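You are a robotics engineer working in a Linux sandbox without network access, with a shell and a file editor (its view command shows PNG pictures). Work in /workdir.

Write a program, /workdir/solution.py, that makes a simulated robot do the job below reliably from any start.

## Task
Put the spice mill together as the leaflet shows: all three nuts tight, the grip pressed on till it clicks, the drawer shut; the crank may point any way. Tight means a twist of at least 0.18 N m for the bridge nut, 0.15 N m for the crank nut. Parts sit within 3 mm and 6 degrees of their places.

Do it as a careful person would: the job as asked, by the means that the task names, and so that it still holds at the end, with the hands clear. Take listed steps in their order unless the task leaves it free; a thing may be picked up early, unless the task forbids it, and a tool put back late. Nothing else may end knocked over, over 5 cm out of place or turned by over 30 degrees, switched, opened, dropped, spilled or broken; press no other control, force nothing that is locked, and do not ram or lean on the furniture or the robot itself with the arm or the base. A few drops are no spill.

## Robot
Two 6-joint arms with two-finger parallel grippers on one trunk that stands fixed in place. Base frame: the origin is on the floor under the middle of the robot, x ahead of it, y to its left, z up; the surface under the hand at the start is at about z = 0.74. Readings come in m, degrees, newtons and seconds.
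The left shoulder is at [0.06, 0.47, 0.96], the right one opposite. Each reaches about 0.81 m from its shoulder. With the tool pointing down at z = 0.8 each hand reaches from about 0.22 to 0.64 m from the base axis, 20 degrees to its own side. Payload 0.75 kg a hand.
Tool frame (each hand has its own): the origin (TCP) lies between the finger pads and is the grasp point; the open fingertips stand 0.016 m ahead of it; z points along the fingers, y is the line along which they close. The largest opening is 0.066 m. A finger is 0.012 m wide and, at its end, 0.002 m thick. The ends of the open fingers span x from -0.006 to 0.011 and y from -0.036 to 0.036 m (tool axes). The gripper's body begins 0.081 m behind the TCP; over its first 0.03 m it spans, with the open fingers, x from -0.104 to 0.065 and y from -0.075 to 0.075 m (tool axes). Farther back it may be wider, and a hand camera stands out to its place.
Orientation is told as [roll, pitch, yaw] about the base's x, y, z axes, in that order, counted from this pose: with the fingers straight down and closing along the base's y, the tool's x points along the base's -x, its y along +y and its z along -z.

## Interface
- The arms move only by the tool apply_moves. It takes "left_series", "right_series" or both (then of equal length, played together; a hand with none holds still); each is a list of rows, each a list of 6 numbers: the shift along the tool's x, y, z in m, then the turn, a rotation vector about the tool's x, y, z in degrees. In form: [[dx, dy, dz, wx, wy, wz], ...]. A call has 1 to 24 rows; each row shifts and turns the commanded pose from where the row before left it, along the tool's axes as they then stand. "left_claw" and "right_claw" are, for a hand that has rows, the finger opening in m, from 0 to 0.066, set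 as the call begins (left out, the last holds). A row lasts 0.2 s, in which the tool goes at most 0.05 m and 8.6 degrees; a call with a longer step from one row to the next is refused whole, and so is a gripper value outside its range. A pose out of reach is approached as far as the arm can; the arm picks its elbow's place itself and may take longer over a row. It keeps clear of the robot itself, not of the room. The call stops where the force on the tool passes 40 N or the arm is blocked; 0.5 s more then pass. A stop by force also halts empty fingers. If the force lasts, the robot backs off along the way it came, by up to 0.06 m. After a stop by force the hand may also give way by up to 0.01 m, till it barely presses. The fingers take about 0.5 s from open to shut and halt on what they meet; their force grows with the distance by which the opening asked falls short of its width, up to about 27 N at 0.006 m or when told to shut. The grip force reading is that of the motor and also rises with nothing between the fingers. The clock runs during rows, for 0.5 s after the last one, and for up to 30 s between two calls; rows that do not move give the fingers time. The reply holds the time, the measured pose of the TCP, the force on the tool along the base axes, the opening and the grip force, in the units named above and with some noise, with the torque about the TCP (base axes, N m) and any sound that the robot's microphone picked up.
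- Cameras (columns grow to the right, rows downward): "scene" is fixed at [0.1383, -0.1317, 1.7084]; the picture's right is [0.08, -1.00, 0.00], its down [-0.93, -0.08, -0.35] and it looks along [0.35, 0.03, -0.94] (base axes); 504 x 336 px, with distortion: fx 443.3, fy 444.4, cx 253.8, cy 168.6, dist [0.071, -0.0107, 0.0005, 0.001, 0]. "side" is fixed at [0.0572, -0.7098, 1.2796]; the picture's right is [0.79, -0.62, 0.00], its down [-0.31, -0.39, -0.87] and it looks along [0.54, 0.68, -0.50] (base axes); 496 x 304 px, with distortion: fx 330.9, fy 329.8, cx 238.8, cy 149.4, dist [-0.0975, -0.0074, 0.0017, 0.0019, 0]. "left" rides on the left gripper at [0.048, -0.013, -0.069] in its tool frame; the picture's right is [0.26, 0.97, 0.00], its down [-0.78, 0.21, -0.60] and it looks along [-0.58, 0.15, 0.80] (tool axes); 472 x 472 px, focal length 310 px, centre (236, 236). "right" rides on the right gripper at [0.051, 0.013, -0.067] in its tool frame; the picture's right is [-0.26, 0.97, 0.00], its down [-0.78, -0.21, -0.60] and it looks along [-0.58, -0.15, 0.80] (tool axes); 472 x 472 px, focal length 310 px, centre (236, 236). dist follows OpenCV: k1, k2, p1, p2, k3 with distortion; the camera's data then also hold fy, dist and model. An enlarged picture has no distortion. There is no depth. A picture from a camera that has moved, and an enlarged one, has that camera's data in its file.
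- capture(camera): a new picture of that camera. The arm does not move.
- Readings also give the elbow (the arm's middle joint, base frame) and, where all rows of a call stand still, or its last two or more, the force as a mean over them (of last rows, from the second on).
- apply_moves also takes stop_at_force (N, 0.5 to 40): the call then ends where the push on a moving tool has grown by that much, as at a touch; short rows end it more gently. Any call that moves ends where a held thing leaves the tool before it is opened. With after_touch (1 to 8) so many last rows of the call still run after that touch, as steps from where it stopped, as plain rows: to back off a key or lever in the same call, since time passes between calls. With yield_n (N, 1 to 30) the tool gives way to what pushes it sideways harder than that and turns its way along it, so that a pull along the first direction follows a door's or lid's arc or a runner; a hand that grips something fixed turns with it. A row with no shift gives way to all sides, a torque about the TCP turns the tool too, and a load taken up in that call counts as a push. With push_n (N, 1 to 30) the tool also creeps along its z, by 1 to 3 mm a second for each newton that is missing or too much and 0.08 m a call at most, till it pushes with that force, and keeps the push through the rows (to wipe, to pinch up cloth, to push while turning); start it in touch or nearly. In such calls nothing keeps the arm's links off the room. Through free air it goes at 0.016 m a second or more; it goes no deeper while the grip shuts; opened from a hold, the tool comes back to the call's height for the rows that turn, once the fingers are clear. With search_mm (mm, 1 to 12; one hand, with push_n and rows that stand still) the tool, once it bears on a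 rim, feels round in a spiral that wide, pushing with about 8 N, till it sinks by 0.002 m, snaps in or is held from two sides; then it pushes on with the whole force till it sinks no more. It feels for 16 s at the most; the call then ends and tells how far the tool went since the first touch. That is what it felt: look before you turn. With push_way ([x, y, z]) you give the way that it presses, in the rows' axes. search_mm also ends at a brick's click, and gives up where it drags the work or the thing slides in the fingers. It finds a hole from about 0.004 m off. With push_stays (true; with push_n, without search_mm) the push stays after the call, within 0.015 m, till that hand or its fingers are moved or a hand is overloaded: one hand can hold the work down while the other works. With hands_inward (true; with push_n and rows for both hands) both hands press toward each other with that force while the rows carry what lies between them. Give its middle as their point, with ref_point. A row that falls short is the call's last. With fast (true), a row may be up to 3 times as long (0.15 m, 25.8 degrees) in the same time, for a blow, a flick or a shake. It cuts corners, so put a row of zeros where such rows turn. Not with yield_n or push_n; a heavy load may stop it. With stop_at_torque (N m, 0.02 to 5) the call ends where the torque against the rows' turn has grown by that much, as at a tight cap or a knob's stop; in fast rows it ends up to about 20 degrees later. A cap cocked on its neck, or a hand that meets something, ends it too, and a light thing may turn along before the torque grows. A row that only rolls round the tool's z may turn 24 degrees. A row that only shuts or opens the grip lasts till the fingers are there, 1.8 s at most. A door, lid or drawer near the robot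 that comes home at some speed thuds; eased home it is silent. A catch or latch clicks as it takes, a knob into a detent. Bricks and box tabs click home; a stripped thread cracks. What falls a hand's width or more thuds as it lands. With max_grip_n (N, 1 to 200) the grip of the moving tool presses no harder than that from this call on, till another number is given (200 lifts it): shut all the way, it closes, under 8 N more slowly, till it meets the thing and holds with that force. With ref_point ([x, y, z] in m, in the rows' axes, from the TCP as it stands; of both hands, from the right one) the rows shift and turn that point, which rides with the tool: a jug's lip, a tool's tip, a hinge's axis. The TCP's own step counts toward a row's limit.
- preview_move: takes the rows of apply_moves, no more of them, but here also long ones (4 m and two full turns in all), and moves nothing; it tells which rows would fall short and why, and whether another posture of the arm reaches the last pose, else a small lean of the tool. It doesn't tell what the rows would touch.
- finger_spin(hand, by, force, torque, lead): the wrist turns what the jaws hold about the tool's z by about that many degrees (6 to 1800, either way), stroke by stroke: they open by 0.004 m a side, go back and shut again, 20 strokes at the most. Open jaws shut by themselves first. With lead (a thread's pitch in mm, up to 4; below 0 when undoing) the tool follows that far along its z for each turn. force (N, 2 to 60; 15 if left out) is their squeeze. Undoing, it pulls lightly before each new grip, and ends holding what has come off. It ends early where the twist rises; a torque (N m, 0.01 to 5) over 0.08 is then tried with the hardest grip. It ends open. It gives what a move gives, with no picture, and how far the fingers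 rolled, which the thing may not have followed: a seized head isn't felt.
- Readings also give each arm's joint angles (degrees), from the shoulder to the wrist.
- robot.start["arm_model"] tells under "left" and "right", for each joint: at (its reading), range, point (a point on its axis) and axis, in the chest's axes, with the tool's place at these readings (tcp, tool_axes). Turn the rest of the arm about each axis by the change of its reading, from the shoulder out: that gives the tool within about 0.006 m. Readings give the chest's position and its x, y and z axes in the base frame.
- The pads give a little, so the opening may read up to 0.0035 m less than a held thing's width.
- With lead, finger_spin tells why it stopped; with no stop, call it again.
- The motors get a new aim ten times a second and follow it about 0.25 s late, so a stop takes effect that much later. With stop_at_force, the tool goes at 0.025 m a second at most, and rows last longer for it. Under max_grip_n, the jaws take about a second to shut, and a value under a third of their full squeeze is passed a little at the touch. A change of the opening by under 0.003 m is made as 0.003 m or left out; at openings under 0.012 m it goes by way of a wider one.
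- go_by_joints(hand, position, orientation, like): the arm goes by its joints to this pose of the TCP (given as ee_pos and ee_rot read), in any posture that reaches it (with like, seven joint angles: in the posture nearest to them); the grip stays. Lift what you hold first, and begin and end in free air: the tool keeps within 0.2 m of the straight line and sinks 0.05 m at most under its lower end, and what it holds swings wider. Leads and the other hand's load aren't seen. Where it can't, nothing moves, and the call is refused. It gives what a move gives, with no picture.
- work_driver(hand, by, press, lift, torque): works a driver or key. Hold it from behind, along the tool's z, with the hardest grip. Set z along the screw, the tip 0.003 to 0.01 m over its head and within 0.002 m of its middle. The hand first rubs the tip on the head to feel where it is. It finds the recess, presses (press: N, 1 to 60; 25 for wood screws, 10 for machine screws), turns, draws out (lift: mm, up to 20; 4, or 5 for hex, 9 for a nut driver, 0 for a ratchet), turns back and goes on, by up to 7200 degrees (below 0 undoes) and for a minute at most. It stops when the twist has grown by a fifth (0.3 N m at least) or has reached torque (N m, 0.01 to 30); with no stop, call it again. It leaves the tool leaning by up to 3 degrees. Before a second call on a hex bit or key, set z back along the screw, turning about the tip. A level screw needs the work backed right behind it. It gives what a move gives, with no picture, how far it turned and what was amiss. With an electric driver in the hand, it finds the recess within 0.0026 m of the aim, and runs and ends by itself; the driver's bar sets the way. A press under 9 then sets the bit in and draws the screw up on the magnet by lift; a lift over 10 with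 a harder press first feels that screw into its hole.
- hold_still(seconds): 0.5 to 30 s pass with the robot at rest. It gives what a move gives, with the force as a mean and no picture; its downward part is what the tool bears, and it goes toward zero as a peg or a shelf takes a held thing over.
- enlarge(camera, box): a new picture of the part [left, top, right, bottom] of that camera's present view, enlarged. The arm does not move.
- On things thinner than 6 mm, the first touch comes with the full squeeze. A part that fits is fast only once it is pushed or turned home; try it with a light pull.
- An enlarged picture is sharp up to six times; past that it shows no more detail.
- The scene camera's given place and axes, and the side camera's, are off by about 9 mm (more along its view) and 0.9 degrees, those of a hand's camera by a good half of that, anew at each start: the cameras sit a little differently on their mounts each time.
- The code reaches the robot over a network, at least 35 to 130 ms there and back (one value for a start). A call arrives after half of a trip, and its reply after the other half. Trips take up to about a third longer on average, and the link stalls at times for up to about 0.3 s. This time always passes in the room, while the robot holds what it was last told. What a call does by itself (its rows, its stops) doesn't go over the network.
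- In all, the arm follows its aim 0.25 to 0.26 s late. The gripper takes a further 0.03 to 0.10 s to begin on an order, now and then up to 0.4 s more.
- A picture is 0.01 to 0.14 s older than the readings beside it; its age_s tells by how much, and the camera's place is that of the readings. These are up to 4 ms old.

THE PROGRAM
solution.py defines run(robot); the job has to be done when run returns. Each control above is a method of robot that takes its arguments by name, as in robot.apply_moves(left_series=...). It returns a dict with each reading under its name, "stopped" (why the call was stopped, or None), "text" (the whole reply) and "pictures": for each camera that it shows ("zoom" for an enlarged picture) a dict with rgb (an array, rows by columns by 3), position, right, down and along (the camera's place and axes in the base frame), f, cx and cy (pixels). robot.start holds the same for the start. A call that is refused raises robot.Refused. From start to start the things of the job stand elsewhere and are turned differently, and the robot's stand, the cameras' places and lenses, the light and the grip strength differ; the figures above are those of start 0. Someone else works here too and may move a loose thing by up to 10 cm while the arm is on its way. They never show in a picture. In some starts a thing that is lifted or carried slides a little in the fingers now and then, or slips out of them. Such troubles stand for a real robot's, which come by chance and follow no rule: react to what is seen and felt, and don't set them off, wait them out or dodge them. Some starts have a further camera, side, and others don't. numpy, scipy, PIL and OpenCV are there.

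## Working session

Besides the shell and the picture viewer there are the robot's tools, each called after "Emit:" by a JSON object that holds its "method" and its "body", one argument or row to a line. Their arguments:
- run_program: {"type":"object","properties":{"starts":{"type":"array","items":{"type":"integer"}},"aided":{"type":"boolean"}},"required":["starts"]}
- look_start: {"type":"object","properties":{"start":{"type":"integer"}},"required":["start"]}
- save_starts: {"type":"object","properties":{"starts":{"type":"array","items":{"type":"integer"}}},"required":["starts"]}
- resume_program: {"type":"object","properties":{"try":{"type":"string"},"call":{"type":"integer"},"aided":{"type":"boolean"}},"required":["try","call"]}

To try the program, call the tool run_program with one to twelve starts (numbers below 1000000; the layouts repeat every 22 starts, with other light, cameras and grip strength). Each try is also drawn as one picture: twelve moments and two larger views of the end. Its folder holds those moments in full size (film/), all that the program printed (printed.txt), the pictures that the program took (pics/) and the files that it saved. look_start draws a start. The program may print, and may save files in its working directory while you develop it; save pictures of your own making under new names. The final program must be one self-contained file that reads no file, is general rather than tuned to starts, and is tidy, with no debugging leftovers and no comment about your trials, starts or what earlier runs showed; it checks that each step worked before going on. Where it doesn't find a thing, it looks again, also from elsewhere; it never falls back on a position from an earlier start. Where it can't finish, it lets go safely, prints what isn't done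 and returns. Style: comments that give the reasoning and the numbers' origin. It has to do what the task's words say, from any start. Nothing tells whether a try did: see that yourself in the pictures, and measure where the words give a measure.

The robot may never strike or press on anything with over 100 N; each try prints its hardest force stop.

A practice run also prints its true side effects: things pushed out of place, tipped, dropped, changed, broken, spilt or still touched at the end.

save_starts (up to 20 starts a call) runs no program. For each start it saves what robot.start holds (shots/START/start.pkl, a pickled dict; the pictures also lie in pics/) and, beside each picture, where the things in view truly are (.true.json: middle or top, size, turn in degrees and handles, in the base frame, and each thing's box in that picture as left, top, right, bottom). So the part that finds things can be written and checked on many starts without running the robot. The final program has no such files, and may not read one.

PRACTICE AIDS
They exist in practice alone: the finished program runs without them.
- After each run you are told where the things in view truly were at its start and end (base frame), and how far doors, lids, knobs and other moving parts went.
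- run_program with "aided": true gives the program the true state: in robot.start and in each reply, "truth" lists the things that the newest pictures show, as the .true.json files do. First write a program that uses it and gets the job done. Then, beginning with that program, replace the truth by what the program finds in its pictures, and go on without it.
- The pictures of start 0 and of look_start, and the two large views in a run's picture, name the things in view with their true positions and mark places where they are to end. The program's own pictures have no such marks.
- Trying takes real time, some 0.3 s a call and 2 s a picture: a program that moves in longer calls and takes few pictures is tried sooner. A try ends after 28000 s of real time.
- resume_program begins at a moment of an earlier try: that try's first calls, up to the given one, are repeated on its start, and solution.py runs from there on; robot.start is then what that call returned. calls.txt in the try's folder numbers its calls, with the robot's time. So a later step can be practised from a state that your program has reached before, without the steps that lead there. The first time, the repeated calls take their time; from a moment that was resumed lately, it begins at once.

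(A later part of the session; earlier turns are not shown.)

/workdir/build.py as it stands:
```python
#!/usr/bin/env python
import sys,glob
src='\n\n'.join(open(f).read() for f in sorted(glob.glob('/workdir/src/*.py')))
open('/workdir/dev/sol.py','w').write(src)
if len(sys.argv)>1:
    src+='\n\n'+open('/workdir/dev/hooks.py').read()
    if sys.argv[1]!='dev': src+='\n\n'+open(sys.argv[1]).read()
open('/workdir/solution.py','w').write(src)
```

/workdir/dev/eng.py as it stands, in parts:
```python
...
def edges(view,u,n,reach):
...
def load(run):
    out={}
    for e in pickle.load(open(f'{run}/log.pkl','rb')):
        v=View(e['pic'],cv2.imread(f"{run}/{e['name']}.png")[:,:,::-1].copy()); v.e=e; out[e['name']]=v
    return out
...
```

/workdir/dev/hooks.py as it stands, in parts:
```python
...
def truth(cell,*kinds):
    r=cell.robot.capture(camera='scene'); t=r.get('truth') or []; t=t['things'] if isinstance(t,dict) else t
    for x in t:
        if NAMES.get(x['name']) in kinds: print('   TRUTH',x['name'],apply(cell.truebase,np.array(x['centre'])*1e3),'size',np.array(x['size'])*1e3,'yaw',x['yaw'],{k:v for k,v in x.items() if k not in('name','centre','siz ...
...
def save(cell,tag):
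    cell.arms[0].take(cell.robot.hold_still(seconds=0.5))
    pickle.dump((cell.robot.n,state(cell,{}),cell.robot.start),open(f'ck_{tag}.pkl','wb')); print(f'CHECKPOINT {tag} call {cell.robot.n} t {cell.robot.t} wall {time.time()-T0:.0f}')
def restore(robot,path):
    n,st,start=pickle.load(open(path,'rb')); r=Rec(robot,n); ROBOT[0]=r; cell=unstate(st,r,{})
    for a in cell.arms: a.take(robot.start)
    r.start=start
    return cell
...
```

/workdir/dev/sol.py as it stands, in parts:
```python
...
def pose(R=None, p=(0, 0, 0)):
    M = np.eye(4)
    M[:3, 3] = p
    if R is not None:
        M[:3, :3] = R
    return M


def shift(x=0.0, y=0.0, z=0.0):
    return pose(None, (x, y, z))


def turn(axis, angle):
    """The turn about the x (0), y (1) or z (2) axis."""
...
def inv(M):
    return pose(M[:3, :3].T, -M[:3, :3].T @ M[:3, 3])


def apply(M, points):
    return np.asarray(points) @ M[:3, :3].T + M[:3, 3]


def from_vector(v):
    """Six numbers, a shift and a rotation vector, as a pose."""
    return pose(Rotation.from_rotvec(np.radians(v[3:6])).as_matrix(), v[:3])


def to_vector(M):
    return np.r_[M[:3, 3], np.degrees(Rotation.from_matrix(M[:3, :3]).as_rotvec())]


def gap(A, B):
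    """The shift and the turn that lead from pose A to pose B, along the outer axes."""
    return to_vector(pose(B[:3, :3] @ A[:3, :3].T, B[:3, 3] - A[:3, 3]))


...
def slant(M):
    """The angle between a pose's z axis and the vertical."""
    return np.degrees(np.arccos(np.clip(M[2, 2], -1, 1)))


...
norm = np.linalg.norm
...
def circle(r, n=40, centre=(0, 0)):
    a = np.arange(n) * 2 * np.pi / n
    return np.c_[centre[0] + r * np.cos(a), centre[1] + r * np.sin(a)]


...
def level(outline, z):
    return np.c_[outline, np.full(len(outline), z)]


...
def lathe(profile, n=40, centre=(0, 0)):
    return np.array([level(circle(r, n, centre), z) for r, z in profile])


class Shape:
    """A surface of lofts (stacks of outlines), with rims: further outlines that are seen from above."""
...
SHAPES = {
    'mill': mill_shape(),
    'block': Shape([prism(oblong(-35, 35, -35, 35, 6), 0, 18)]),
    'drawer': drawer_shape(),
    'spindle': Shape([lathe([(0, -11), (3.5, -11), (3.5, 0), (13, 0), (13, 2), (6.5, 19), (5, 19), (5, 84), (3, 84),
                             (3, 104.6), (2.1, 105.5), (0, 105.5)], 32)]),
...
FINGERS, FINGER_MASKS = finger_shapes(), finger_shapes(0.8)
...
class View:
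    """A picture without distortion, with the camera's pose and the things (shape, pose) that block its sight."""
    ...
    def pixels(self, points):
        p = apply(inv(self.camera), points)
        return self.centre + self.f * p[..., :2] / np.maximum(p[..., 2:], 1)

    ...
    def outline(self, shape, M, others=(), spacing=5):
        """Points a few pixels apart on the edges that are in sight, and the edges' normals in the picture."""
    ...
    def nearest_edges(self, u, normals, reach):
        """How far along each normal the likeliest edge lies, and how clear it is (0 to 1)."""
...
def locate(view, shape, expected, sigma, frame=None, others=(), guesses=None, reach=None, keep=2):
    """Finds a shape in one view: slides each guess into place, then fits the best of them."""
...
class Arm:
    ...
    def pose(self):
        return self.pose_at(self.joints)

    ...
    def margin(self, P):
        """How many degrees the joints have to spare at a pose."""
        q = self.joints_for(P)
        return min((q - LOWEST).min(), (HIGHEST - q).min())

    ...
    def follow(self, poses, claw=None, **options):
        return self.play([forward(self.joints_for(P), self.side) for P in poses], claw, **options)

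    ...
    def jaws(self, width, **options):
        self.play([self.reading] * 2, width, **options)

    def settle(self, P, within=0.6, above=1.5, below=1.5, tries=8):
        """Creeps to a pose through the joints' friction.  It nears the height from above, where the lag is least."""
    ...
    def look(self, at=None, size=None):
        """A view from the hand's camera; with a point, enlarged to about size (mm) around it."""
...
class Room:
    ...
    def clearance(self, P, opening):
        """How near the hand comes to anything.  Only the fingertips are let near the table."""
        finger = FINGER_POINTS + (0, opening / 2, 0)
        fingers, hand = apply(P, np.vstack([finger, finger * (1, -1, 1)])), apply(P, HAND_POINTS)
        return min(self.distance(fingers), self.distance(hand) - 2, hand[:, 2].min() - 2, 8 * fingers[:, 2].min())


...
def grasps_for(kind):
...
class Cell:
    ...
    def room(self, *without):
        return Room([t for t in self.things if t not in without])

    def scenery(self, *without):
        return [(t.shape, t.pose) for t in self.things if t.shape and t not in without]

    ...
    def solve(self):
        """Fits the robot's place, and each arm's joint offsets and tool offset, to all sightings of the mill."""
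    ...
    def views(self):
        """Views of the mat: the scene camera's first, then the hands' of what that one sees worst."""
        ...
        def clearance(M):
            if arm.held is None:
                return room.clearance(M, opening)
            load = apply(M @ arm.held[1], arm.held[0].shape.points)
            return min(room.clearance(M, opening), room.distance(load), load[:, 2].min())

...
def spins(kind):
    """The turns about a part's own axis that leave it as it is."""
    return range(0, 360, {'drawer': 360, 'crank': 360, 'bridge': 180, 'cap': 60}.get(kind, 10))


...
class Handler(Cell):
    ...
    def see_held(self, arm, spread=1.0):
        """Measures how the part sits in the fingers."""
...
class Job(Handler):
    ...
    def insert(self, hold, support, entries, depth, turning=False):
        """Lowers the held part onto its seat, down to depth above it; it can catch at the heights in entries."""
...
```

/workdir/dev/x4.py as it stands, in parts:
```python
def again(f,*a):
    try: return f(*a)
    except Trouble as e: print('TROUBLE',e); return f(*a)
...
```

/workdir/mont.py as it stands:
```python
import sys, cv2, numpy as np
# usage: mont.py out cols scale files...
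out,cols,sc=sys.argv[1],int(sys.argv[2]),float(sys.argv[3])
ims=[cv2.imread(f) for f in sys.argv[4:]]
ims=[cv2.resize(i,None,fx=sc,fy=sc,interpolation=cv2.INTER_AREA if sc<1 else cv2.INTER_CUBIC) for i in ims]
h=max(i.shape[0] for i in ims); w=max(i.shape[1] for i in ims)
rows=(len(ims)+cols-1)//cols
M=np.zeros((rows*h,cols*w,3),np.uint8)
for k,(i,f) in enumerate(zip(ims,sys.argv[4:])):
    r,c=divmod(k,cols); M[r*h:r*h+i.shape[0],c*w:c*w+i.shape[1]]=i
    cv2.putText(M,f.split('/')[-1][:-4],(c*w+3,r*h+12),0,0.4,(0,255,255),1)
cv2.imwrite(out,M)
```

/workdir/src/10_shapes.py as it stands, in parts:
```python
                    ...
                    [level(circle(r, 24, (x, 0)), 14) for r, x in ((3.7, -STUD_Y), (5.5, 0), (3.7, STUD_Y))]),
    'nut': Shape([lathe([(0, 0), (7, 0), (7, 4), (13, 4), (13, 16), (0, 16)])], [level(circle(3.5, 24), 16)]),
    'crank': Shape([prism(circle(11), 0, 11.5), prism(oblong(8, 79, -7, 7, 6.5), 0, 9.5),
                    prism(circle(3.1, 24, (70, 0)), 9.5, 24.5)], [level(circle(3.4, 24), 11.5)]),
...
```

```bash
cd /workdir && ls runs runs/019_start9 | head -120; cat runs/019_start9/printed.txt | tail -40
```

```text
runs:
002_start17
003_start10
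004_start0
005_start0
006_start0
007_start4
008_start1
008_start4
008_start6
009_start4
010_start4
011_start7
012_start0
012_start1
012_start10
012_start2
012_start3
012_start4
012_start5
012_start6
012_start8
012_start9
013_start11
013_start12
013_start13
013_start14
013_start15
013_start16
013_start17
013_start18
013_start19
014_start9
015_start9
016_start9
017_start9
018_start9
019_start9

runs/019_start9:
calls.txt
ck_bridge.pkl
ck_bridge_held.pkl
ck_nut_on.pkl
d0255_bridge.jpg
d0268_bridge.jpg
d0270_bridge.jpg
d0283_bridge.jpg
d0286_bridge.jpg
d0299_bridge.jpg
d0301_bridge.jpg
d0316_bridge.jpg
d0329_mill.jpg
d0330_bridge.jpg
d0341_mill.jpg
d0342_bridge.jpg
d0348_mill.jpg
d0349_bridge.jpg
d0367_bridge.jpg
d0377_nut.jpg
d0379_nut.jpg
d0398_nut.jpg
d0404_mill.jpg
d0405_nut.jpg
d0414_nut.jpg
film
film.png
moves.txt
pics
printed.txt
s0370_bridge.jpg
solution.py
v0255_bridge.pkl
v0268_bridge.pkl
v0270_bridge.pkl
v0283_bridge.pkl
v0286_bridge.pkl
v0299_bridge.pkl
v0301_bridge.pkl
v0316_bridge.pkl
v0329_mill.pkl
v0330_bridge.pkl
v0341_mill.pkl
v0342_bridge.pkl
v0348_mill.pkl
v0349_bridge.pkl
v0367_bridge.pkl
v0377_nut.pkl
v0379_nut.pkl
v0398_nut.pkl
v0404_mill.pkl
v0405_nut.pkl
v0414_nut.pkl
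    sink [-0.21 -0.86  4.26 -0.21 -0.05  0.05] 4.8 [ 2.5 -1.3 -0.1]
    sink [-0.51 -0.67  0.37 -0.22 -0.06  0.  ] 5.6 [-1.1  0.5 -1.2]
   see 348 mill 0.94 n134 d [ 0.48  0.5  -0.27  0.04  0.14  0.12]
   see 349 bridge 0.91 n194 d [-0.01  0.04  0.01  0.04 -0.05 -0.02]
    sink [-0.43  0.56 -0.08  0.28  0.28 -0.18] 0.4 [-0.9  1.  -0.7]
    sink [ 1.27 -0.65 24.06 -0.11 -0.15  0.11] 4.9 [ 1.8 -1.3  0.3]
    sink [ 0.56  0.02 18.88 -0.31 -0.16  0.21] 3.7 [ 2.8 -2.5 -0.9]
    sink [-0.2   0.47 19.09 -0.03 -0.09 -0.17] 7.9 [ 1.6 -0.6 -0.9]
    sink [ 0.57  0.23 18.13 -0.13 -0.45 -0.14] 10.0 [ 2.1 -1.2  0.1]
    wiggle [ 0.23  0.38 10.38  0.19  0.08 -0.1 ] -0.3 [ 3.3 -2.5 -0.6]
    sink [ 1.37  0.15 10.21  0.09 -0.27  0.02] 3.5 [ 1.4 -1.  -0.7]
    sink [ 1.1   0.16  8.26  0.2  -0.35  0.09] 5.6 [ 1.2 -0.2 -0.6]
    sink [ 1.01  0.19  5.92  0.09 -0.63  0.09] 6.2 [ 1.  -0.7 -0.6]
    sink [ 1.03  0.18  5.53  0.09 -0.63 -0.01] 8.8 [-0.9 -0.2 -1. ]
    sink [ 1.21 -0.09  4.   -0.01 -0.81  0.02] 10.3 [-0.1  1.7 -0.9]
    wiggle [ 1.09  0.23 -1.13 -0.03 -0.22 -0.3 ] 2.7 [ 2.6 -1.7 -0.6]
LEFT -1.1260928109208947 2.6925357638247505
   see 367 bridge 0.89 n164 d [ 0.03  0.15 -0.03  0.18 -0.1  -0.02]
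part at [  0.41  -0.7  108.53   0.28  -0.04 -90.45]
   TRUTH burr spindle [  0.23  -0.33 105.  ] size [ 26.  26. 117.] yaw -123.0 {'tilt': 0, 'foot_top_z': [0.787, 0.904]}
   TRUTH mill bridge [  0.23  -1.33 115.  ] size [120.  24.  14.] yaw 90.0 {'tilt': 0, 'foot_top_z': [0.848, 0.862]}
CHECKPOINT bridge call 372 t 459.6 wall 142
PLAN nut left 0.6 0.9 [-4.5   0.   18.79] 30 [  0.  48. 122.   0.   0. -80.]
   see 377 nut 0.36 n237 d [ 2.33 -0.24 -1.39  0.1  -0.07 -0.  ]
   see 379 nut 0.32 n329 d [ 0.09 -0.37  0.42  0.07  0.11  0.  ]
before [-1.11  0.39 -1.61  0.15  0.04 -0.5 ]
width 24.5 [-0.65  1.77 -1.37  0.41  0.19 -0.43]
   see 398 nut 0.58 n276 d [ 2.48 -1.91 -1.98 -0.57 -0.38  0.69]
    sink [-0.03 -0.21 -0.87  0.18 -0.15  0.22] 0 [ 1.  -0.4  0.9]
   see 404 mill 0.83 n251 d [ 0.41 -0.25 -0.3   0.12  0.14 -0.09]
   see 405 nut 0.58 n286 d [ 0.01  0.01 -0.07  0.03 -0.01 -0.41]
    sink [-1.62 -1.1  -0.58 -0.19  0.08 -0.3 ] 0 [-0.4  0.7  1. ]
    sink [ 1.11 -0.56  1.54 -0.41 -0.41 -0.07] 1.4 [ 1.  -0.5  0.8]
    sink [ 0.84  0.24  0.58 -0.1  -0.36  0.03] 2.5 [-0.7  0.5  2.3]
LEFT 0.5824771441286032 2.526880742103657
   see 414 nut 0.59 n287 d [-0.01  0.02  0.01 -0.01  0.01 -0.41]
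part at [  0.24  47.23 128.16   0.04  -0.24 -80.44]
   TRUTH bridge nut [ -0.77  50.67 138.  ] size [26. 26. 16.] yaw -90.0 {'tilt': 0, 'foot_top_z': [0.87, 0.886]}
   TRUTH bridge nut [-268.77 -151.33    8.  ] size [26. 26. 16.] yaw 22.0 {'tilt': 0, 'foot_top_z': [0.74, 0.756]}
CHECKPOINT nut_on call 416 t 506.7 wall 189
```

```bash
cd /workdir && python mont.py /tmp/m.png 3 0.55 runs/019_start9/d0377_nut.jpg runs/019_start9/d0379_nut.jpg runs/019_start9/d0398_nut.jpg runs/019_start9/d0404_mill.jpg runs/019_start9/d0405_nut.jpg runs/019_start9/d0414_nut.jpg; ls runs/006_start0 | head -80; cat dev/parts0.py | head -70
```

```text
calls.txt
film
film.png
log.pkl
pics
printed.txt
scene.png
scene_bridge_nut.png
scene_burr_spindle.png
scene_copper_hopper.png
scene_crank_grip.png
scene_crank_nut.png
scene_mill.png
scene_mill_bridge.png
scene_mill_crank.png
scene_ring_burr.png
scene_spice_drawer.png
scene_spindle_block.png
side.png
side_bridge_nut.png
side_burr_spindle.png
side_copper_hopper.png
side_crank_grip.png
side_crank_nut.png
side_mill.png
side_mill_bridge.png
side_mill_crank.png
side_ring_burr.png
side_spice_drawer.png
side_spindle_block.png
solution.py
v_bnut0.png
v_bridge0.png
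v_cnut0.png
v_cnut1.png
v_crank0.png
v_crank1.png
v_drawer0.png
v_drawer1.png
v_drawer2.png
v_front.png
v_grip0.png
v_grip1.png
v_grip2.png
v_hopper0.png
v_hopper1.png
v_ring0.png
v_spindle0.png
v_spindle1.png
v_spindle2.png
z_bnut0.png
z_bridge0.png
z_cnut0.png
z_cnut1.png
z_crank0.png
z_crank1.png
z_drawer0.png
z_drawer1.png
z_drawer2.png
z_front.png
z_grip0.png
z_grip1.png
z_grip2.png
z_hopper0.png
z_hopper1.png
z_ring0.png
z_spindle0.png
z_spindle1.png
z_spindle2.png
import sys; sys.path.insert(0,'/workdir/dev')
from eng import *
from functools import lru_cache
V=load('runs/006_start0')
TR={}
import json
for t in json.load(open('shots/0/pics/000_scene.true.json'))['things']: TR.setdefault(t['name'],t)
def star(r0,r1,n=48,ph=0):
    a=np.arange(n)*2*np.pi/n; r=(r0+r1)/2+(r0-r1)/2*np.cos(6*a+ph); return np.c_[r*np.cos(a),r*np.sin(a)]
def pose(name,dy=0,off=(0,0,0)):
    t=TR[name]; return T(Rz(t['yaw']+dy),[t['centre'][0]*1e3,t['centre'][1]*1e3,740])@T(p=off)
def run(D,build,W,names,fixed=(),out='/tmp/m.png',rot=4,cols=3):
    K=list(D); nd=len(K)
    @lru_cache(100)
    def body(v): return build(type('d',(),dict(zip(K,v))))
    b=body(tuple(D.values())); c=(b.V.min(0)+b.V.max(0))/2
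    M0=[coarse(V[n],b,inv(V[n].T)@W,150,3,scales=(0.88,0.91,0.94,0.97,1,1.03,1.06,1.09,1.12) if n[0]=='z' else (1,)) for n in names]
    def scene(x):
        b=body(tuple(x[:nd])); return [(V[n],b,M0[i]@T(p=c)@dT(x[nd+6*i:])@T(p=-c),()) for i,n in enumerate(names)]
    x0=np.r_[list(D.values()),np.zeros(6*len(names))]
    ps=np.concatenate([[8,8,8,rot,rot,rot] if n[0]=='z' else [4,4,4,.5,.5,rot] for n in names])
    x,C,q=fit(scene,x0,lambda x:(x-x0)/np.r_[[0.01 if k in fixed else 0.3 for k in K],ps/8],(24,16,12,10),gap=4)
    x,C,q=fit(scene,x,lambda x:(x-x0)/np.r_[[0.01 if k in fixed else 1.5 for k in K],ps/4],(12,10,8,6,5,4,3,2,2),gap=4)
    print(q,{k:float(round(v,2)) for k,v in zip(K,x)})
    ims=draw(scene(x)); return ims
ims=[]
which=sys.argv[1:]
if 'grip' in which:
    zs=[0,3,6,9,12,15,18,21,24,27,30,32]; rs=[8,8,8.3,9.3,10.5,11.8,12.8,13.4,13.3,12,9,5.5]
    D={f'r{z}':r for z,r in zip(zs,rs)}; D['h']=33
    def b(d): return Body([('w',lathe([(0,0)]+[(getattr(d,f'r{z}'),z) for z in zs]+[(0,d.h)]))])
    W=T(Rz(-90)@Ry(75),[470,-332,752])@T(p=[0,0,-16.5])
    ims+=run(D,b,W,['z_grip0','z_grip1','z_grip2','scene_crank_grip','side_crank_grip'],('h','r24'),rot=10)
if 'crank' in which:
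    D=dict(hr=11,hh=12,aw=7,az0=0,az=9,ax=79,px=72,pr=3,ph=25,hole=3.5,ar=6)
    def b(d): return Body([('r',prism(circle(d.hr),0,d.hh)),('r',prism(rrect(8,d.ax,-d.aw,d.aw,d.ar),d.az0,d.az)),('s',prism(circle(d.pr,24,(d.px,0)),d.az,d.ph))],[at(circle(d.hole,24),d.hh)])
    ims+=run(D,b,pose('mill crank',0,(-34,0,0)),['z_crank0','z_crank1','scene_mill_crank','side_mill_crank'],('ax','az0'))
if 'bridge' in which:
    D=dict(l=60,w=12,r=10,h=14,hx=48,h1=3.5,h0=5.5)
    def b(d): return Body([('k',prism(rrect(-d.l,d.l,-d.w,d.w,d.r,6),0,d.h))],[at(circle(r,24,(x,0)),d.h) for r,x in ((d.h1,d.hx),(d.h1,-d.hx),(d.h0,0))])
    ims+=run(D,b,pose('mill bridge'),['z_bridge0','scene_mill_bridge','side_mill_bridge'],('hx',))
if 'cnut' in which:
    D=dict(r0=12.5,r1=10.5,h=18,hc=15,t0=10,t1=8.5,zb=0)
    def b(d): return Body([('k',np.array([at(star(0,0),d.zb),at(star(d.r0,d.r1),d.zb),at(star(d.r0,d.r1),d.hc),at(star(d.t0,d.t1),d.h),at(star(0,0),d.h)]))])
    ims+=run(D,b,pose('crank nut'),['z_cnut0','z_cnut1','scene_crank_nut','side_crank_nut'],('r0','h'))
if 'bnut' in which:
    D=dict(r=13,z0=4,h=16,hole=3.5,rb=7)
    def b(d): return Body([('b',lathe([(0,0),(d.rb,0),(d.rb,d.z0),(d.r,d.z0),(d.r,d.h),(0,d.h)]))],[at(circle(d.hole,24),d.h)])
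    ims+=run(D,b,pose('bridge nut'),['z_bnut0','scene_bridge_nut','side_bridge_nut'],('r','h'))
if 'hopper' in which:
    zs=[0,5,10,13,16,20,24,28,31,34]; rs=[25,25,24.5,24.5,26.5,29,31,32.5,33.3,34]
    D={f'r{z}':r for z,r in zip(zs,rs)}; D.update(ri=31.5,rh=19,zh=10,h=34)
    def b(d): return Body([('c',lathe([(d.rh,d.zh),(21.5,0)]+[(getattr(d,f'r{z}'),z if z<34 else d.h) for z in zs]+[(d.ri,d.h),(26,20),(d.rh,d.zh)],48))])
    ims+=run(D,b,pose('copper hopper'),['z_hopper0','z_hopper1','scene_copper_hopper','side_copper_hopper'],('r34',))
if 'ring' in which:
    D=dict(r=21,h=26,ri=17,rb=15)
    def b(d): return Body([('s',lathe([(d.rb,0),(d.r,0),(d.r,d.h),(d.ri,d.h),(d.rb,0)],48))])
    ims+=run(D,b,pose('ring burr'),['z_ring0','scene_ring_burr','side_ring_burr'],('r',))
if 'spindle' in which:
    D=dict(cz=18,cr=13,cr1=7,cz1=38,sr=5,sz=100,tr=3,tz=124,bw=35,bh=18,br=6,cz0=20)
    def b(d): return Body([('w',prism(rrect(-d.bw,d.bw,-d.bw,d.bw,d.br),0,d.bh)),('s',lathe([(0,d.cz),(d.cr,d.cz),(d.cr,d.cz0),(d.cr1,d.cz1),(d.sr,d.cz1),(d.sr,d.sz),(d.tr,d.sz),(d.tr,d.tz-1),(d.tr-1,d.tz),(0,d.tz)]))])
    ims+=run(D,b,pose('spindle block'),['z_spindle0','v_spindle0','scene_burr_spindle','side_burr_spindle'],('bw','cz'))
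if 'drawer' in which:
    D=dict(fw=29,fh=32,y0=-25,ft=6,w=28,h=30,y1=44,wt=4,k0=-44.5,kr=8,kz=16,nr=4.5,kn=-35,fl=4)
    def b(d):
        o=rrect(-d.w,d.w,d.y0+d.ft,d.y1); i=rrect(-d.w+d.wt,d.w-d.wt,d.y0+d.ft,d.y1-d.wt); c=o*0
        kn=ap(T(Rx(90),[0,0,d.kz]),lathe([(d.nr,-d.y0),(d.nr,-d.kn-1),(d.kr,-d.kn+1),(d.kr,-d.k0-3),(d.kr-3,-d.k0),(0,-d.k0)],24))
        return Body([('w',np.array([at(c,0),at(o,0),at(o,d.h),at(i,d.h),at(i,d.fl),at(c,d.fl)])),('w',prism(rrect(-d.fw,d.fw,d.y0,d.y0+d.ft),0,d.fh)),('b',kn)])
    ims+=run(D,b,pose('spice drawer'),['z_drawer0','z_drawer1','scene_spice_drawer','side_spice_drawer'],('fw','y1'))
sheet(ims,4,'/tmp/m.png',0.42)
```

View /tmp/m.png

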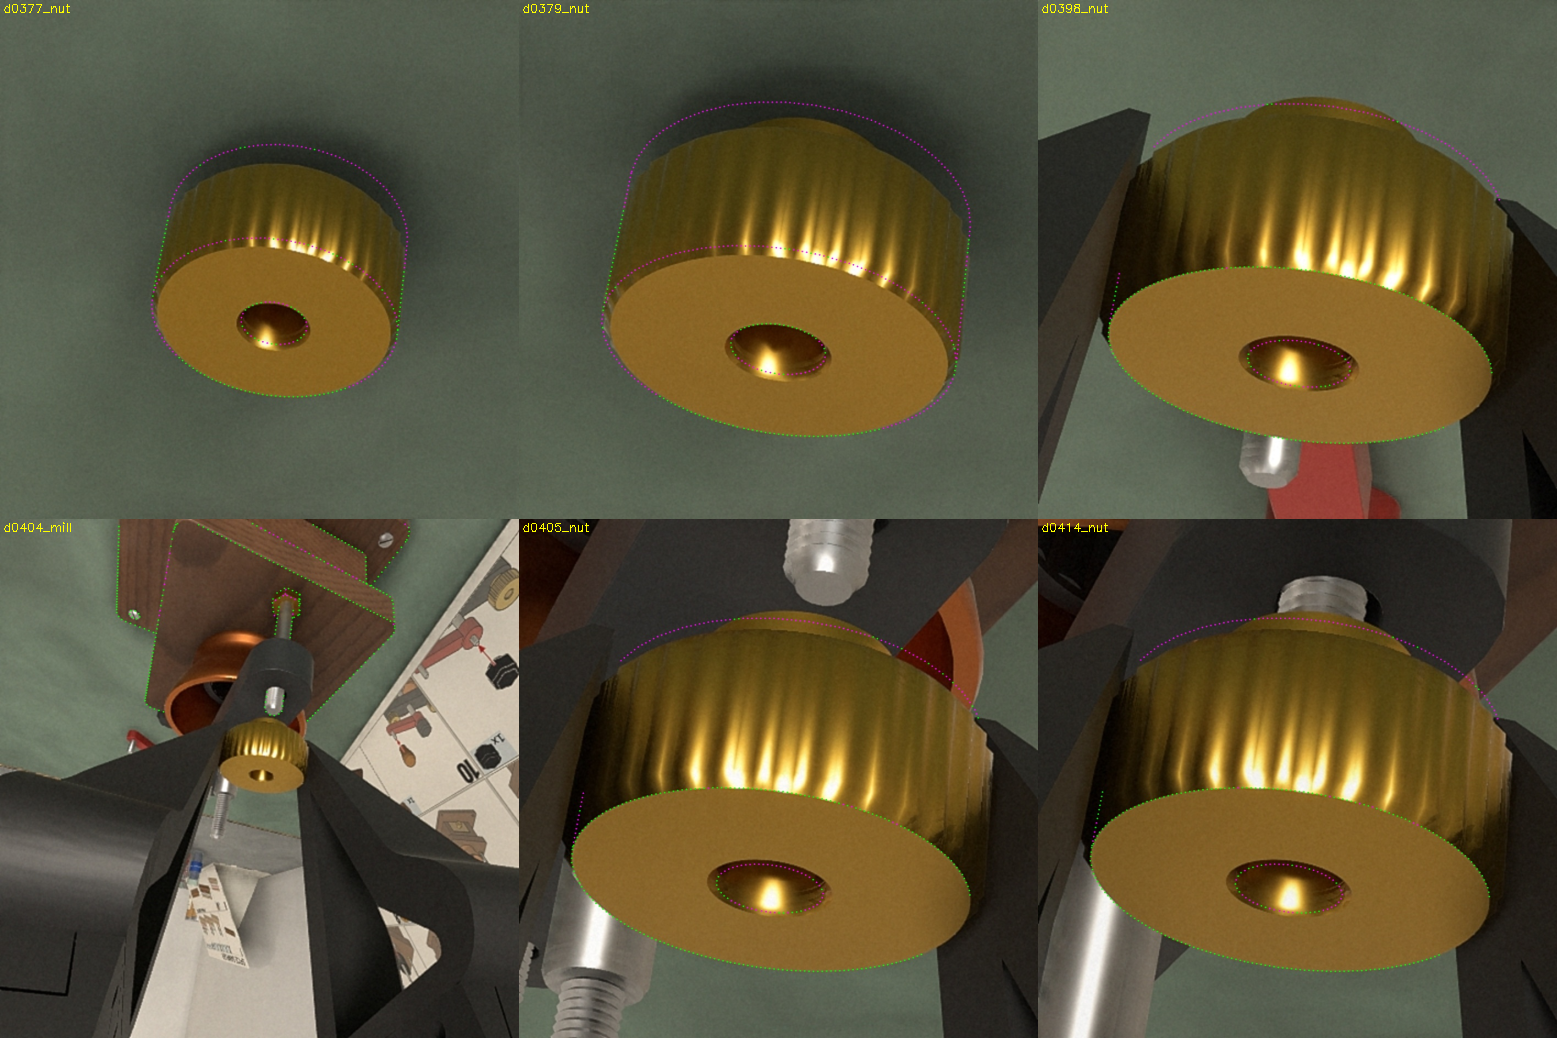

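```bash
cd /workdir && cat > dev/refit.py <<'EOF'
"""joint fit of shape parameters and poses to saved views (v*.pkl)"""
import sys,pickle; sys.path.insert(0,'/workdir/dev')
from sol import *
np.set_printoptions(precision=2,suppress=True,linewidth=200)
def shp(k): return FINGER_MASKS[int(k[-1])] if k.startswith('finger') else SHAPES.get(k)
def loadv(path):
    d=pickle.load(open(path,'rb'))
    v=View(dict(rgb=d['rgb'],f=d['f'],cx=d['centre'][0]+.5,cy=d['centre'][1]+.5),d['camera'],[(shp(k),M) for k,M in d['blockers']])
    d['others']=[(shp(k),M) for k,M in d['others'] if k]; d['view']=v; return d
def outline_idx(view,shape,M,others,spacing=5):
    P,n=view.outline(shape,M,others,spacing)
    L=apply(inv(M),P); a,b=shape.points[shape.edges[:,0]],shape.points[shape.edges[:,1]]; ab=b-a
    t=np.clip(((L[:,None]-a)*ab).sum(2)/((ab**2).sum(1)+1e-9),0,1); d=norm(L[:,None]-a-t[...,None]*ab,axis=2); e=d.argmin(1)
    return P,n,e,t[np.arange(len(e)),e]
def dots(view,shape,M,oth):
    im=view.rgb[:,:,::-1].copy(); P,n=view.outline(shape,M,oth,4); u=view.pixels(P); off,w=view.nearest_edges(u,n,2)
    for p,o,k in zip(u,off,w): cv2.circle(im,tuple(np.int32(p*8)),9,(0,255,0) if abs(o)<1 and k>0.3 else (255,0,255),-1,cv2.LINE_AA,3)
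    return im,float((w*(abs(off)<1)).mean())
def sheet(ims,cols,out,size=520):
    ims=[cv2.resize(i,(size,size*i.shape[0]//i.shape[1]),interpolation=cv2.INTER_AREA) for i in ims]; h=max(i.shape[0] for i in ims)
    ims=[np.pad(i,((0,h-i.shape[0]),(0,0),(0,0))) for i in ims]+[np.zeros((h,size,3),np.uint8)]*(-len(ims)%cols)
    cv2.imwrite(out,np.vstack([np.hstack(ims[i:i+cols]) for i in range(0,len(ims),cols)]))
def refit(D,build,items,fixed=(),reaches=(30,24,16,12,8,6,4,3,3,2,2),spread=1.5,out='/tmp/m.png',cols=3,size=520):
    """items: dicts with view, others, start, expected, sigma, frame"""
    K=list(D); x0=np.array([D[k] for k in K],float); x=x0.copy(); nd=len(K)
    mk=lambda x:build(type('d',(),dict(zip(K,x))))
    Ms=[it['start'] for it in items]
    for reach in reaches:
        s=mk(x); ds=[(mk(x+0.01*np.eye(nd)[k]).points-s.points)/0.01 for k in range(nd)]
        Js,F,C=[],[],[]
        for i,it in enumerate(items):
            v,M,fr=it['view'],Ms[i],it['frame']; P,n,e,t=outline_idx(v,s,M,it['others'])
            found,clear=v.nearest_edges(v.pixels(P),n,reach); p=apply(inv(v.camera),P)
            sl=(np.c_[n,-(n*p[:,:2]).sum(1)/p[:,2]]*v.f/p[:,2:])@v.camera[:3,:3].T
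            J=np.zeros((len(P),nd+6*len(items)))
            for k in range(nd): J[:,k]=(((ds[k][s.edges[e,0]]*(1-t[:,None])+ds[k][s.edges[e,1]]*t[:,None])@M[:3,:3].T)*sl).sum(1)
            sl=sl@fr[:3,:3]; J[:,nd+6*i:nd+6*i+6]=np.c_[sl,np.radians(np.cross(apply(inv(fr),P),sl))]
            Js.append(J);F.append(found);C.append(clear*0.1)
        J,F,C=np.vstack(Js),np.concatenate(F),np.concatenate(C)
        sig=np.concatenate([[0.003 if k in fixed else spread for k in K]]+[it['sigma'] for it in items])
        st=np.concatenate([x-x0]+[to_vector(inv(it['frame'])@M@inv(it['expected'])@it['frame']) for it,M in zip(items,Ms)])
        w=C*min(1,(3/reach)**2); w0=w
        for _ in range(8):
            step=np.linalg.solve(J.T@(J*w[:,None])+np.diag(sig**-2.),J.T@(w*F)-st/sig**2); r=F-J@step; w=w0/(1+(r/(0.25*reach))**2)**2
        x=x+step[:nd]; Ms=[it['frame']@from_vector(step[nd+6*i:nd+6*i+6])@inv(it['frame'])@M for i,(it,M) in enumerate(zip(items,Ms))]
    print({k:float(round(v,2)) for k,v in zip(K,x)}); s=mk(x); ims=[]
    for it,M in zip(items,Ms):
        im,sc=dots(it['view'],s,M,it['others']); ims.append(im); print(round(sc,2),to_vector(inv(it['frame'])@M@inv(it['expected'])@it['frame']),to_vector(M))
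    sheet(ims,cols,out,size); return x,Ms
def item(path,sigma=None,start='found',expected='expected'):
    d=loadv(path); d['start']=d[start]; d['expected']=d[expected]
    if d['frame'] is None: d['frame']=pose(None,d['expected'][:3,3])
    if sigma is not None: d['sigma']=sigma
    return d
EOF
cat > dev/rf_nut.py <<'EOF'
from refit import *
R='/workdir/runs/019_start9/v%04d_nut.pkl'
its=[item(R%n,(3,3,0.5,.3,.3,.1)) for n in (377,379)]
for it in its: it['expected'][2,3]=0; it['start'][2,3]=0
h=[item(R%n,(2,0.5,2,2,5,2)) for n in (398,405)]
for it in h:
    c=it['view'].camera[:3,3]; top=apply(it['start'],(0,0,16)); it['start']=it['expected']=shift(*(c-top)*0.06)@it['start']
D=dict(r=13,rt=12.2,zt=15.2,z0=6.5,rb0=12.2,zb=5.8,rc=8,hole=3.8,h=16)
def b(d): return Shape([lathe([(0,0),(d.rc,0),(d.rc,d.zb),(d.rb0,d.zb),(d.r,d.z0),(d.r,d.zt),(d.rt,d.h),(0,d.h)])],[level(circle(d.hole,24),d.h),level(circle(d.rt),d.h)])
refit(D,b,its+h,('h','rb0','zb'),cols=2,size=700)
EOF
./build.py dev && cd dev && python rf_nut.py
```

```text
{'r': 12.89, 'rt': 12.22, 'zt': 14.66, 'z0': 6.06, 'rb0': 12.2, 'zb': 5.8, 'rc': 6.51, 'hole': 3.87, 'h': 16.0}
0.85 [ 1.57  0.65 -0.11  0.04  0.02  0.  ] [-108.89 -174.77   -0.11    0.03    0.05  -60.12]
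0.83 [-0.76  0.74  0.09 -0.05  0.07  0.  ] [-108.89 -174.93    0.09    0.05    0.04  -60.12]
0.83 [-0.07  0.02  0.1   0.01 -0.04  0.02] [-109.54 -172.98   32.79   -0.11   -0.13  -59.6 ]
0.83 [ 0.01 -0.   -0.01  0.02  0.01  0.03] [ -2.22  52.45 140.74   0.27   0.14 -80.29]
```

View /tmp/m.png

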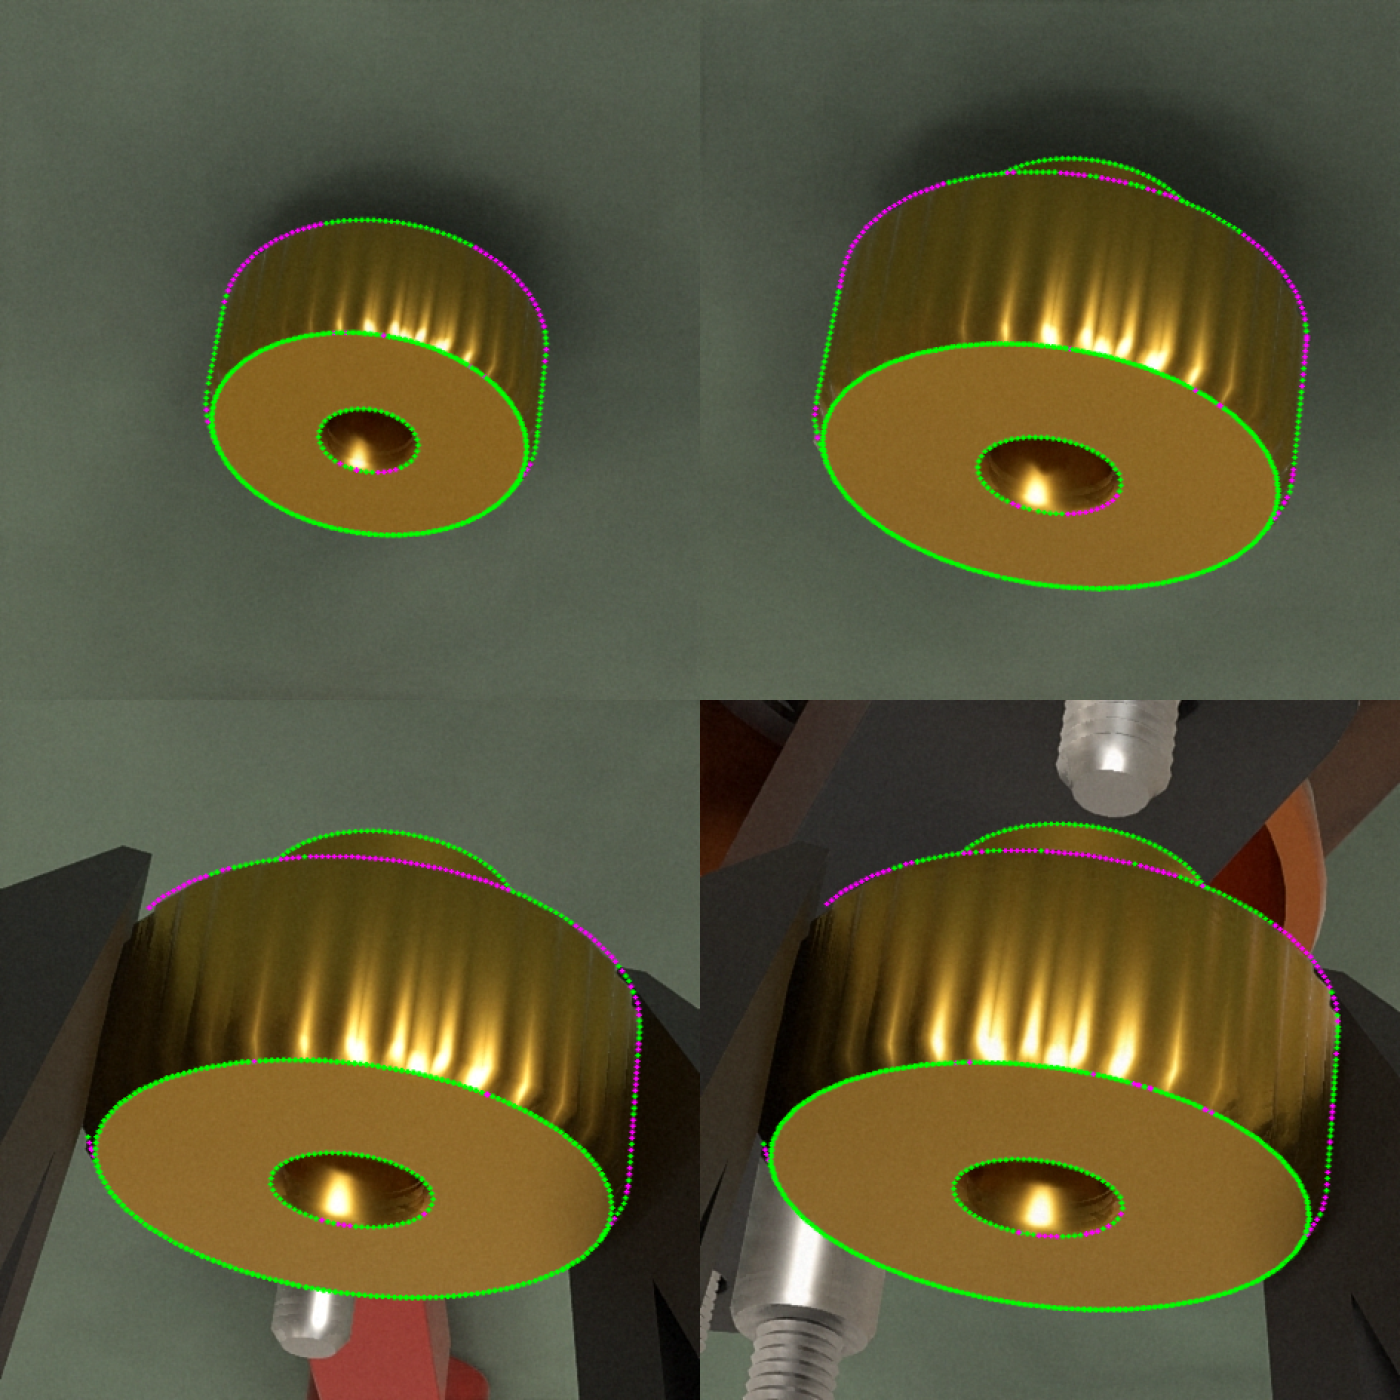

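```bash
cd /workdir && python - <<'EOF'
import re
p='src/10_shapes.py'; s=open(p).read()
s=s.replace("""    'nut': Shape([lathe([(0, 0), (7, 0), (7, 4), (13, 4), (13, 16), (0, 16)])], [level(circle(3.5, 24), 16)]),
""","""    'nut': Shape([lathe([(0, 0), (6.5, 0), (6.5, 5.5), (12.2, 5.5), (12.9, 6.4), (12.9, 14.7), (12.2, 16), (0, 16)])],
                 [level(circle(3.85, 24), 16)]),
""")
open(p,'w').write(s)
EOF
cat > dev/x5.py <<'EOF'
def sweep(arm,grasp,seat,room,opening):
    ok=[a for a in range(-180,360,6) if all(arm.margin(P)>0 and room.clearance(P,opening)>2 for P in (seat@shift(z=h)@turn(2,a)@grasp.pose for h in (1,8)))]
    runs=np.split(np.array(ok),np.where(np.diff(ok)>6)[0]+1); r=max(runs,key=len); return (r[-1],r[0]) if len(r) else (0,0)
def run(robot):
    c=restore(robot,'/workdir/runs/019_start9/ck_bridge.pkl')
    seat=shift(0,48,122)
    for arm in c.arms:
        for g in grasps_for('nut'): print(arm.side,180-slant(g.pose),sweep(arm,g,seat,c.room(),40))
    hold=again(c.fetch,'nut',[seat@turn(2,a) for a in spins('nut')],(0,0,20)); arm=hold.arm; nut=arm.held[0]
    hi,lo=sweep(arm,hold.grasp,seat,c.room(nut),40); mid=(hi+lo)/2; span=min(hi-lo,100); hi=mid+span/2; print(hi,span)
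    hold.pose=seat@turn(2,hi)
    save(c,'nut_held')
    left,lag,seen=c.insert(hold,c.mill,(8,),2); print('LEFT',left,lag)
    c.see_held(arm); print('part at',to_vector(inv(seen)@arm.pose@arm.held[1])); truth(c,'nut'); c.seen=seen; c.hold=hold; c.span=span
    save(c,'nut_on')
    axis=seen@seat
    for k in range(8):
        start=arm.pose
        arm.follow([shift(z=-a/360)@axis@turn(2,-a)@inv(axis)@start for a in np.linspace(0,span,16)[1:]],stop_at_torque=0.15)
        print('turned',arm.force,arm.torque); c.see_held(arm); at=to_vector(inv(seen)@arm.pose@arm.held[1]); print('part at',at); truth(c,'nut')
        nut.pose=seen@shift(0,48,at[2]); arm.held=None
        arm.jaws(40); start=arm.pose
        arm.follow([axis@turn(2,a)@inv(axis)@start for a in np.linspace(0,span,14)[1:]])
        P=nut.pose@turn(2,hi)@hold.grasp.pose; print('back',gap(P,arm.pose))
        view=arm.look(nut.middle,45); f=locate(view,nut.shape,nut.pose,(.7,.7,1,2,2,.1),others=c.scenery(nut)); nut.pose=f.pose; print('free at',to_vector(inv(seen)@f.pose))
        arm.settle(P,0.8,1,2); print('settled',gap(P,arm.pose))
        arm.jaws(0); arm.held=nut,inv(arm.pose)@nut.pose; print('width',arm.width)
    save(c,'nut8')
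EOF
./build.py dev/x5.py
```

```text
(no output)
```

Emit:
{"method": "resume_program", "body": {
  "try": "019_start9",
  "call": 372,
  "aided": true
}}

```text
start 9: the program crashed; ended at 460 s after 0 calls; force stops 0; side effects: none; picture: runs/020_start9/film.png
truly, at the start (base frame, m): spice drawer middle [0.352, 0.106, 0.756], turned 100.0 degrees; burr spindle middle [0.499, 0.277, 0.805], turned -103.0 degrees; ring burr middle [0.298, 0.246, 0.753], turned -163.0 degrees; copper hopper middle [0.479, 0.4, 0.757], turned -138.0 degrees; mill bridge middle [0.352, -0.193, 0.747], turned 40.0 degrees; mill crank middle [0.503, -0.181, 0.752], turned 138.0 degrees; bridge nut middle [0.427, -0.095, 0.748], turned -69.0 degrees; bridge nut middle [0.268, -0.071, 0.748], turned 22.0 degrees; crank nut middle [0.507, -0.082, 0.749], turned -9.0 degrees; crank grip middle [0.291, 0.023, 0.752], turned -125.0 degrees; spindle block middle [0.499, 0.277, 0.749], turned -103.0 degrees
truly, at the end (base frame, m): spice drawer middle [0.352, 0.106, 0.756], turned 100.0 degrees; burr spindle middle [0.537, 0.08, 0.845], turned -123.0 degrees; ring burr middle [0.536, 0.08, 0.811], turned -57.0 degrees; copper hopper middle [0.536, 0.081, 0.831], turned 160.0 degrees; mill bridge middle [0.537, 0.079, 0.855], turned 90.0 degrees; mill crank middle [0.503, -0.181, 0.752], turned 138.0 degrees; bridge nut middle [0.427, -0.095, 0.748], turned -69.0 degrees; bridge nut middle [0.268, -0.071, 0.748], turned 22.0 degrees; crank nut middle [0.507, -0.082, 0.749], turned -9.0 degrees; crank grip middle [0.291, 0.023, 0.752], turned -125.0 degrees; spindle block middle [0.492, 0.279, 0.749], turned -103.0 degrees; leaflet middle [0.777, 0.001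, 0.873], turned -74.0 degrees; cacao vial middle [0.527, -0.62, 0.784], turned -69.0 degrees
left 10.000000000000028 (np.int64(18), np.int64(-126))
left 20.0 (np.int64(12), np.int64(-126))
left 30.0 (np.int64(12), np.int64(-120))
left 38.0 (np.int64(12), np.int64(-120))
left 45.0 (np.int64(-48), np.int64(-120))
left 52.0 (np.int64(-54), np.int64(-120))
right 10.000000000000028 (0, 0)
right 20.0 (0, 0)
right 30.0 (0, 0)
right 38.0 (0, 0)
right 45.0 (0, 0)
right 52.0 (0, 0)
Traceback (most recent call last):
  File "solution.py", line 1359, in run
    hold=again(c.fetch,'nut',[seat@turn(2,a) for a in spins('nut')],(0,0,20)); arm=hold.arm; nut=arm.held[0]
         ^^^^^
NameError: name 'again' is not defined
```

```bash
cd /workdir && cat >> dev/hooks.py <<'EOF'
def again(f,*a):
    try: return f(*a)
    except Trouble as e: print('TROUBLE',e); return f(*a)
EOF
./build.py dev/x5.py
```

```text
(no output)
```

Emit:
{"method": "resume_program", "body": {
  "try": "019_start9",
  "call": 372,
  "aided": true
}}

```text
start 9: the program ran to its end; ended at 659 s after 141 calls; force stops 2, the hardest at 44 N; side effects: none; picture: runs/021_start9/film.png
truly, at the start (base frame, m): spice drawer middle [0.352, 0.106, 0.756], turned 100.0 degrees; burr spindle middle [0.499, 0.277, 0.805], turned -103.0 degrees; ring burr middle [0.298, 0.246, 0.753], turned -163.0 degrees; copper hopper middle [0.479, 0.4, 0.757], turned -138.0 degrees; mill bridge middle [0.352, -0.193, 0.747], turned 40.0 degrees; mill crank middle [0.503, -0.181, 0.752], turned 138.0 degrees; bridge nut middle [0.427, -0.095, 0.748], turned -69.0 degrees; bridge nut middle [0.268, -0.071, 0.748], turned 22.0 degrees; crank nut middle [0.507, -0.082, 0.749], turned -9.0 degrees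; crank grip middle [0.291, 0.023, 0.752], turned -125.0 degrees; spindle block middle [0.499, 0.277, 0.749], turned -103.0 degrees
truly, at the end (base frame, m): spice drawer middle [0.352, 0.106, 0.756], turned 100.0 degrees; burr spindle middle [0.537, 0.08, 0.846], turned -123.0 degrees; ring burr middle [0.537, 0.079, 0.811], turned -56.0 degrees; copper hopper middle [0.537, 0.079, 0.831], turned 160.0 degrees; mill bridge middle [0.538, 0.079, 0.855], turned 90.0 degrees; mill crank middle [0.503, -0.181, 0.752], turned 138.0 degrees; bridge nut middle [0.537, 0.128, 0.876], turned -155.0 degrees; bridge nut middle [0.268, -0.071, 0.748], turned 22.0 degrees; crank nut middle [0.507, -0.082, 0.749], turned -9.0 degrees; crank grip middle [0.291, 0.023, 0.752], turned -125.0 degrees; spindle block middle [0.492, 0.279, 0.749], turned -103.0 degrees; leaflet middle [0.777, 0.001, 0.873], turned -74.0 degrees; cacao vial middle [0.527, -0.62, 0.784], turned -69.0 degrees
ops so far': '2, the hardest at 44 N'}
   ! 486 {'stops so far': '2, the hardest at 44 N'}
   ! 487 {'stops so far': '2, the hardest at 44 N'}
   ! 488 {'stops so far': '2, the hardest at 44 N'}
   ! 489 {'stops so far': '2, the hardest at 44 N'}
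   ! 490 {'stops so far': '2, the hardest at 44 N'}
   ! 491 {'stops so far': '2, the hardest at 44 N'}
   ! 492 {'stops so far': '2, the hardest at 44 N'}
settled [ 0.17 -0.12  2.66 -0.26 -0.04 -0.12]
   ! 493 {'stops so far': '2, the hardest at 44 N'}
width 0.0
   ! 494 {'stops so far': '2, the hardest at 44 N'}
turned [-4.1  1.9 -0.6] [ 0.04 -0.04  0.03]
   see 495 nut 0.10 n113 d [-1.32 -2.25  4.26  2.86 -1.27 -0.23]
part at [  -1.84   44.    187.64    2.76   -0.62 -100.03]
   TRUTH bridge nut [  0.23  47.67 136.  ] size [26. 26. 16.] yaw -155.0 {'tilt': 0, 'foot_top_z': [0.868, 0.884]}
   TRUTH bridge nut [-268.77 -151.33    8.  ] size [26. 26. 16.] yaw 22.0 {'tilt': 0, 'foot_top_z': [0.74, 0.756]}
   ! 497 {'stops so far': '2, the hardest at 44 N'}
   ! 498 {'stops so far': '2, the hardest at 44 N'}
back [ 0.75  4.38 -2.02  0.98 -0.91  0.06]
   see 499 nut 0.26 n298 d [ 0.54 -1.94  0.94  1.41  0.56 -0.  ]
free at [  0.54  46.06 188.58   1.41   0.56  -0.01]
   ! 500 {'stops so far': '2, the hardest at 44 N'}
settled [ 0.03 -0.32 -1.94  0.13 -0.    0.05]
   ! 501 {'stops so far': '2, the hardest at 44 N'}
width 0.0
   ! 502 {'stops so far': '2, the hardest at 44 N'}
turned [-4.8  2.5  0. ] [-0.04 -0.01  0.04]
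   see 503 nut 0.11 n43 d [-0.35 -1.05  2.7   2.37  0.12  0.19]
part at [ -3.52  44.82 190.62   2.98   1.28 -99.89]
   TRUTH bridge nut [  0.23  47.67 136.  ] size [26. 26. 16.] yaw -155.0 {'tilt': 0, 'foot_top_z': [0.868, 0.884]}
   TRUTH bridge nut [-268.77 -151.33    8.  ] size [26. 26. 16.] yaw 22.0 {'tilt': 0, 'foot_top_z': [0.74, 0.756]}
   ! 505 {'stops so far': '2, the hardest at 44 N'}
   ! 506 {'stops so far': '2, the hardest at 44 N'}
back [ 0.67  1.72 -5.48  0.12 -0.32  0.21]
   see 507 nut 0.26 n300 d [-0.51  2.66 -1.42  0.11 -1.29  0.  ]
free at [ -0.52  50.66 189.2    0.11  -1.29   0.  ]
   ! 508 {'stops so far': '2, the hardest at 44 N'}
   ! 509 {'stops so far': '2, the hardest at 44 N'}
   ! 510 {'stops so far': '2, the hardest at 44 N'}
   ! 511 {'stops so far': '2, the hardest at 44 N'}
settled [ 0.68 -0.29 -0.06 -0.12 -0.05  0.34]
   ! 512 {'stops so far': '2, the hardest at 44 N'}
width 0.0
   ! 513 {'stops so far': '2, the hardest at 44 N'}
CHECKPOINT nut8 call 513 t 659.4 wall 192
```

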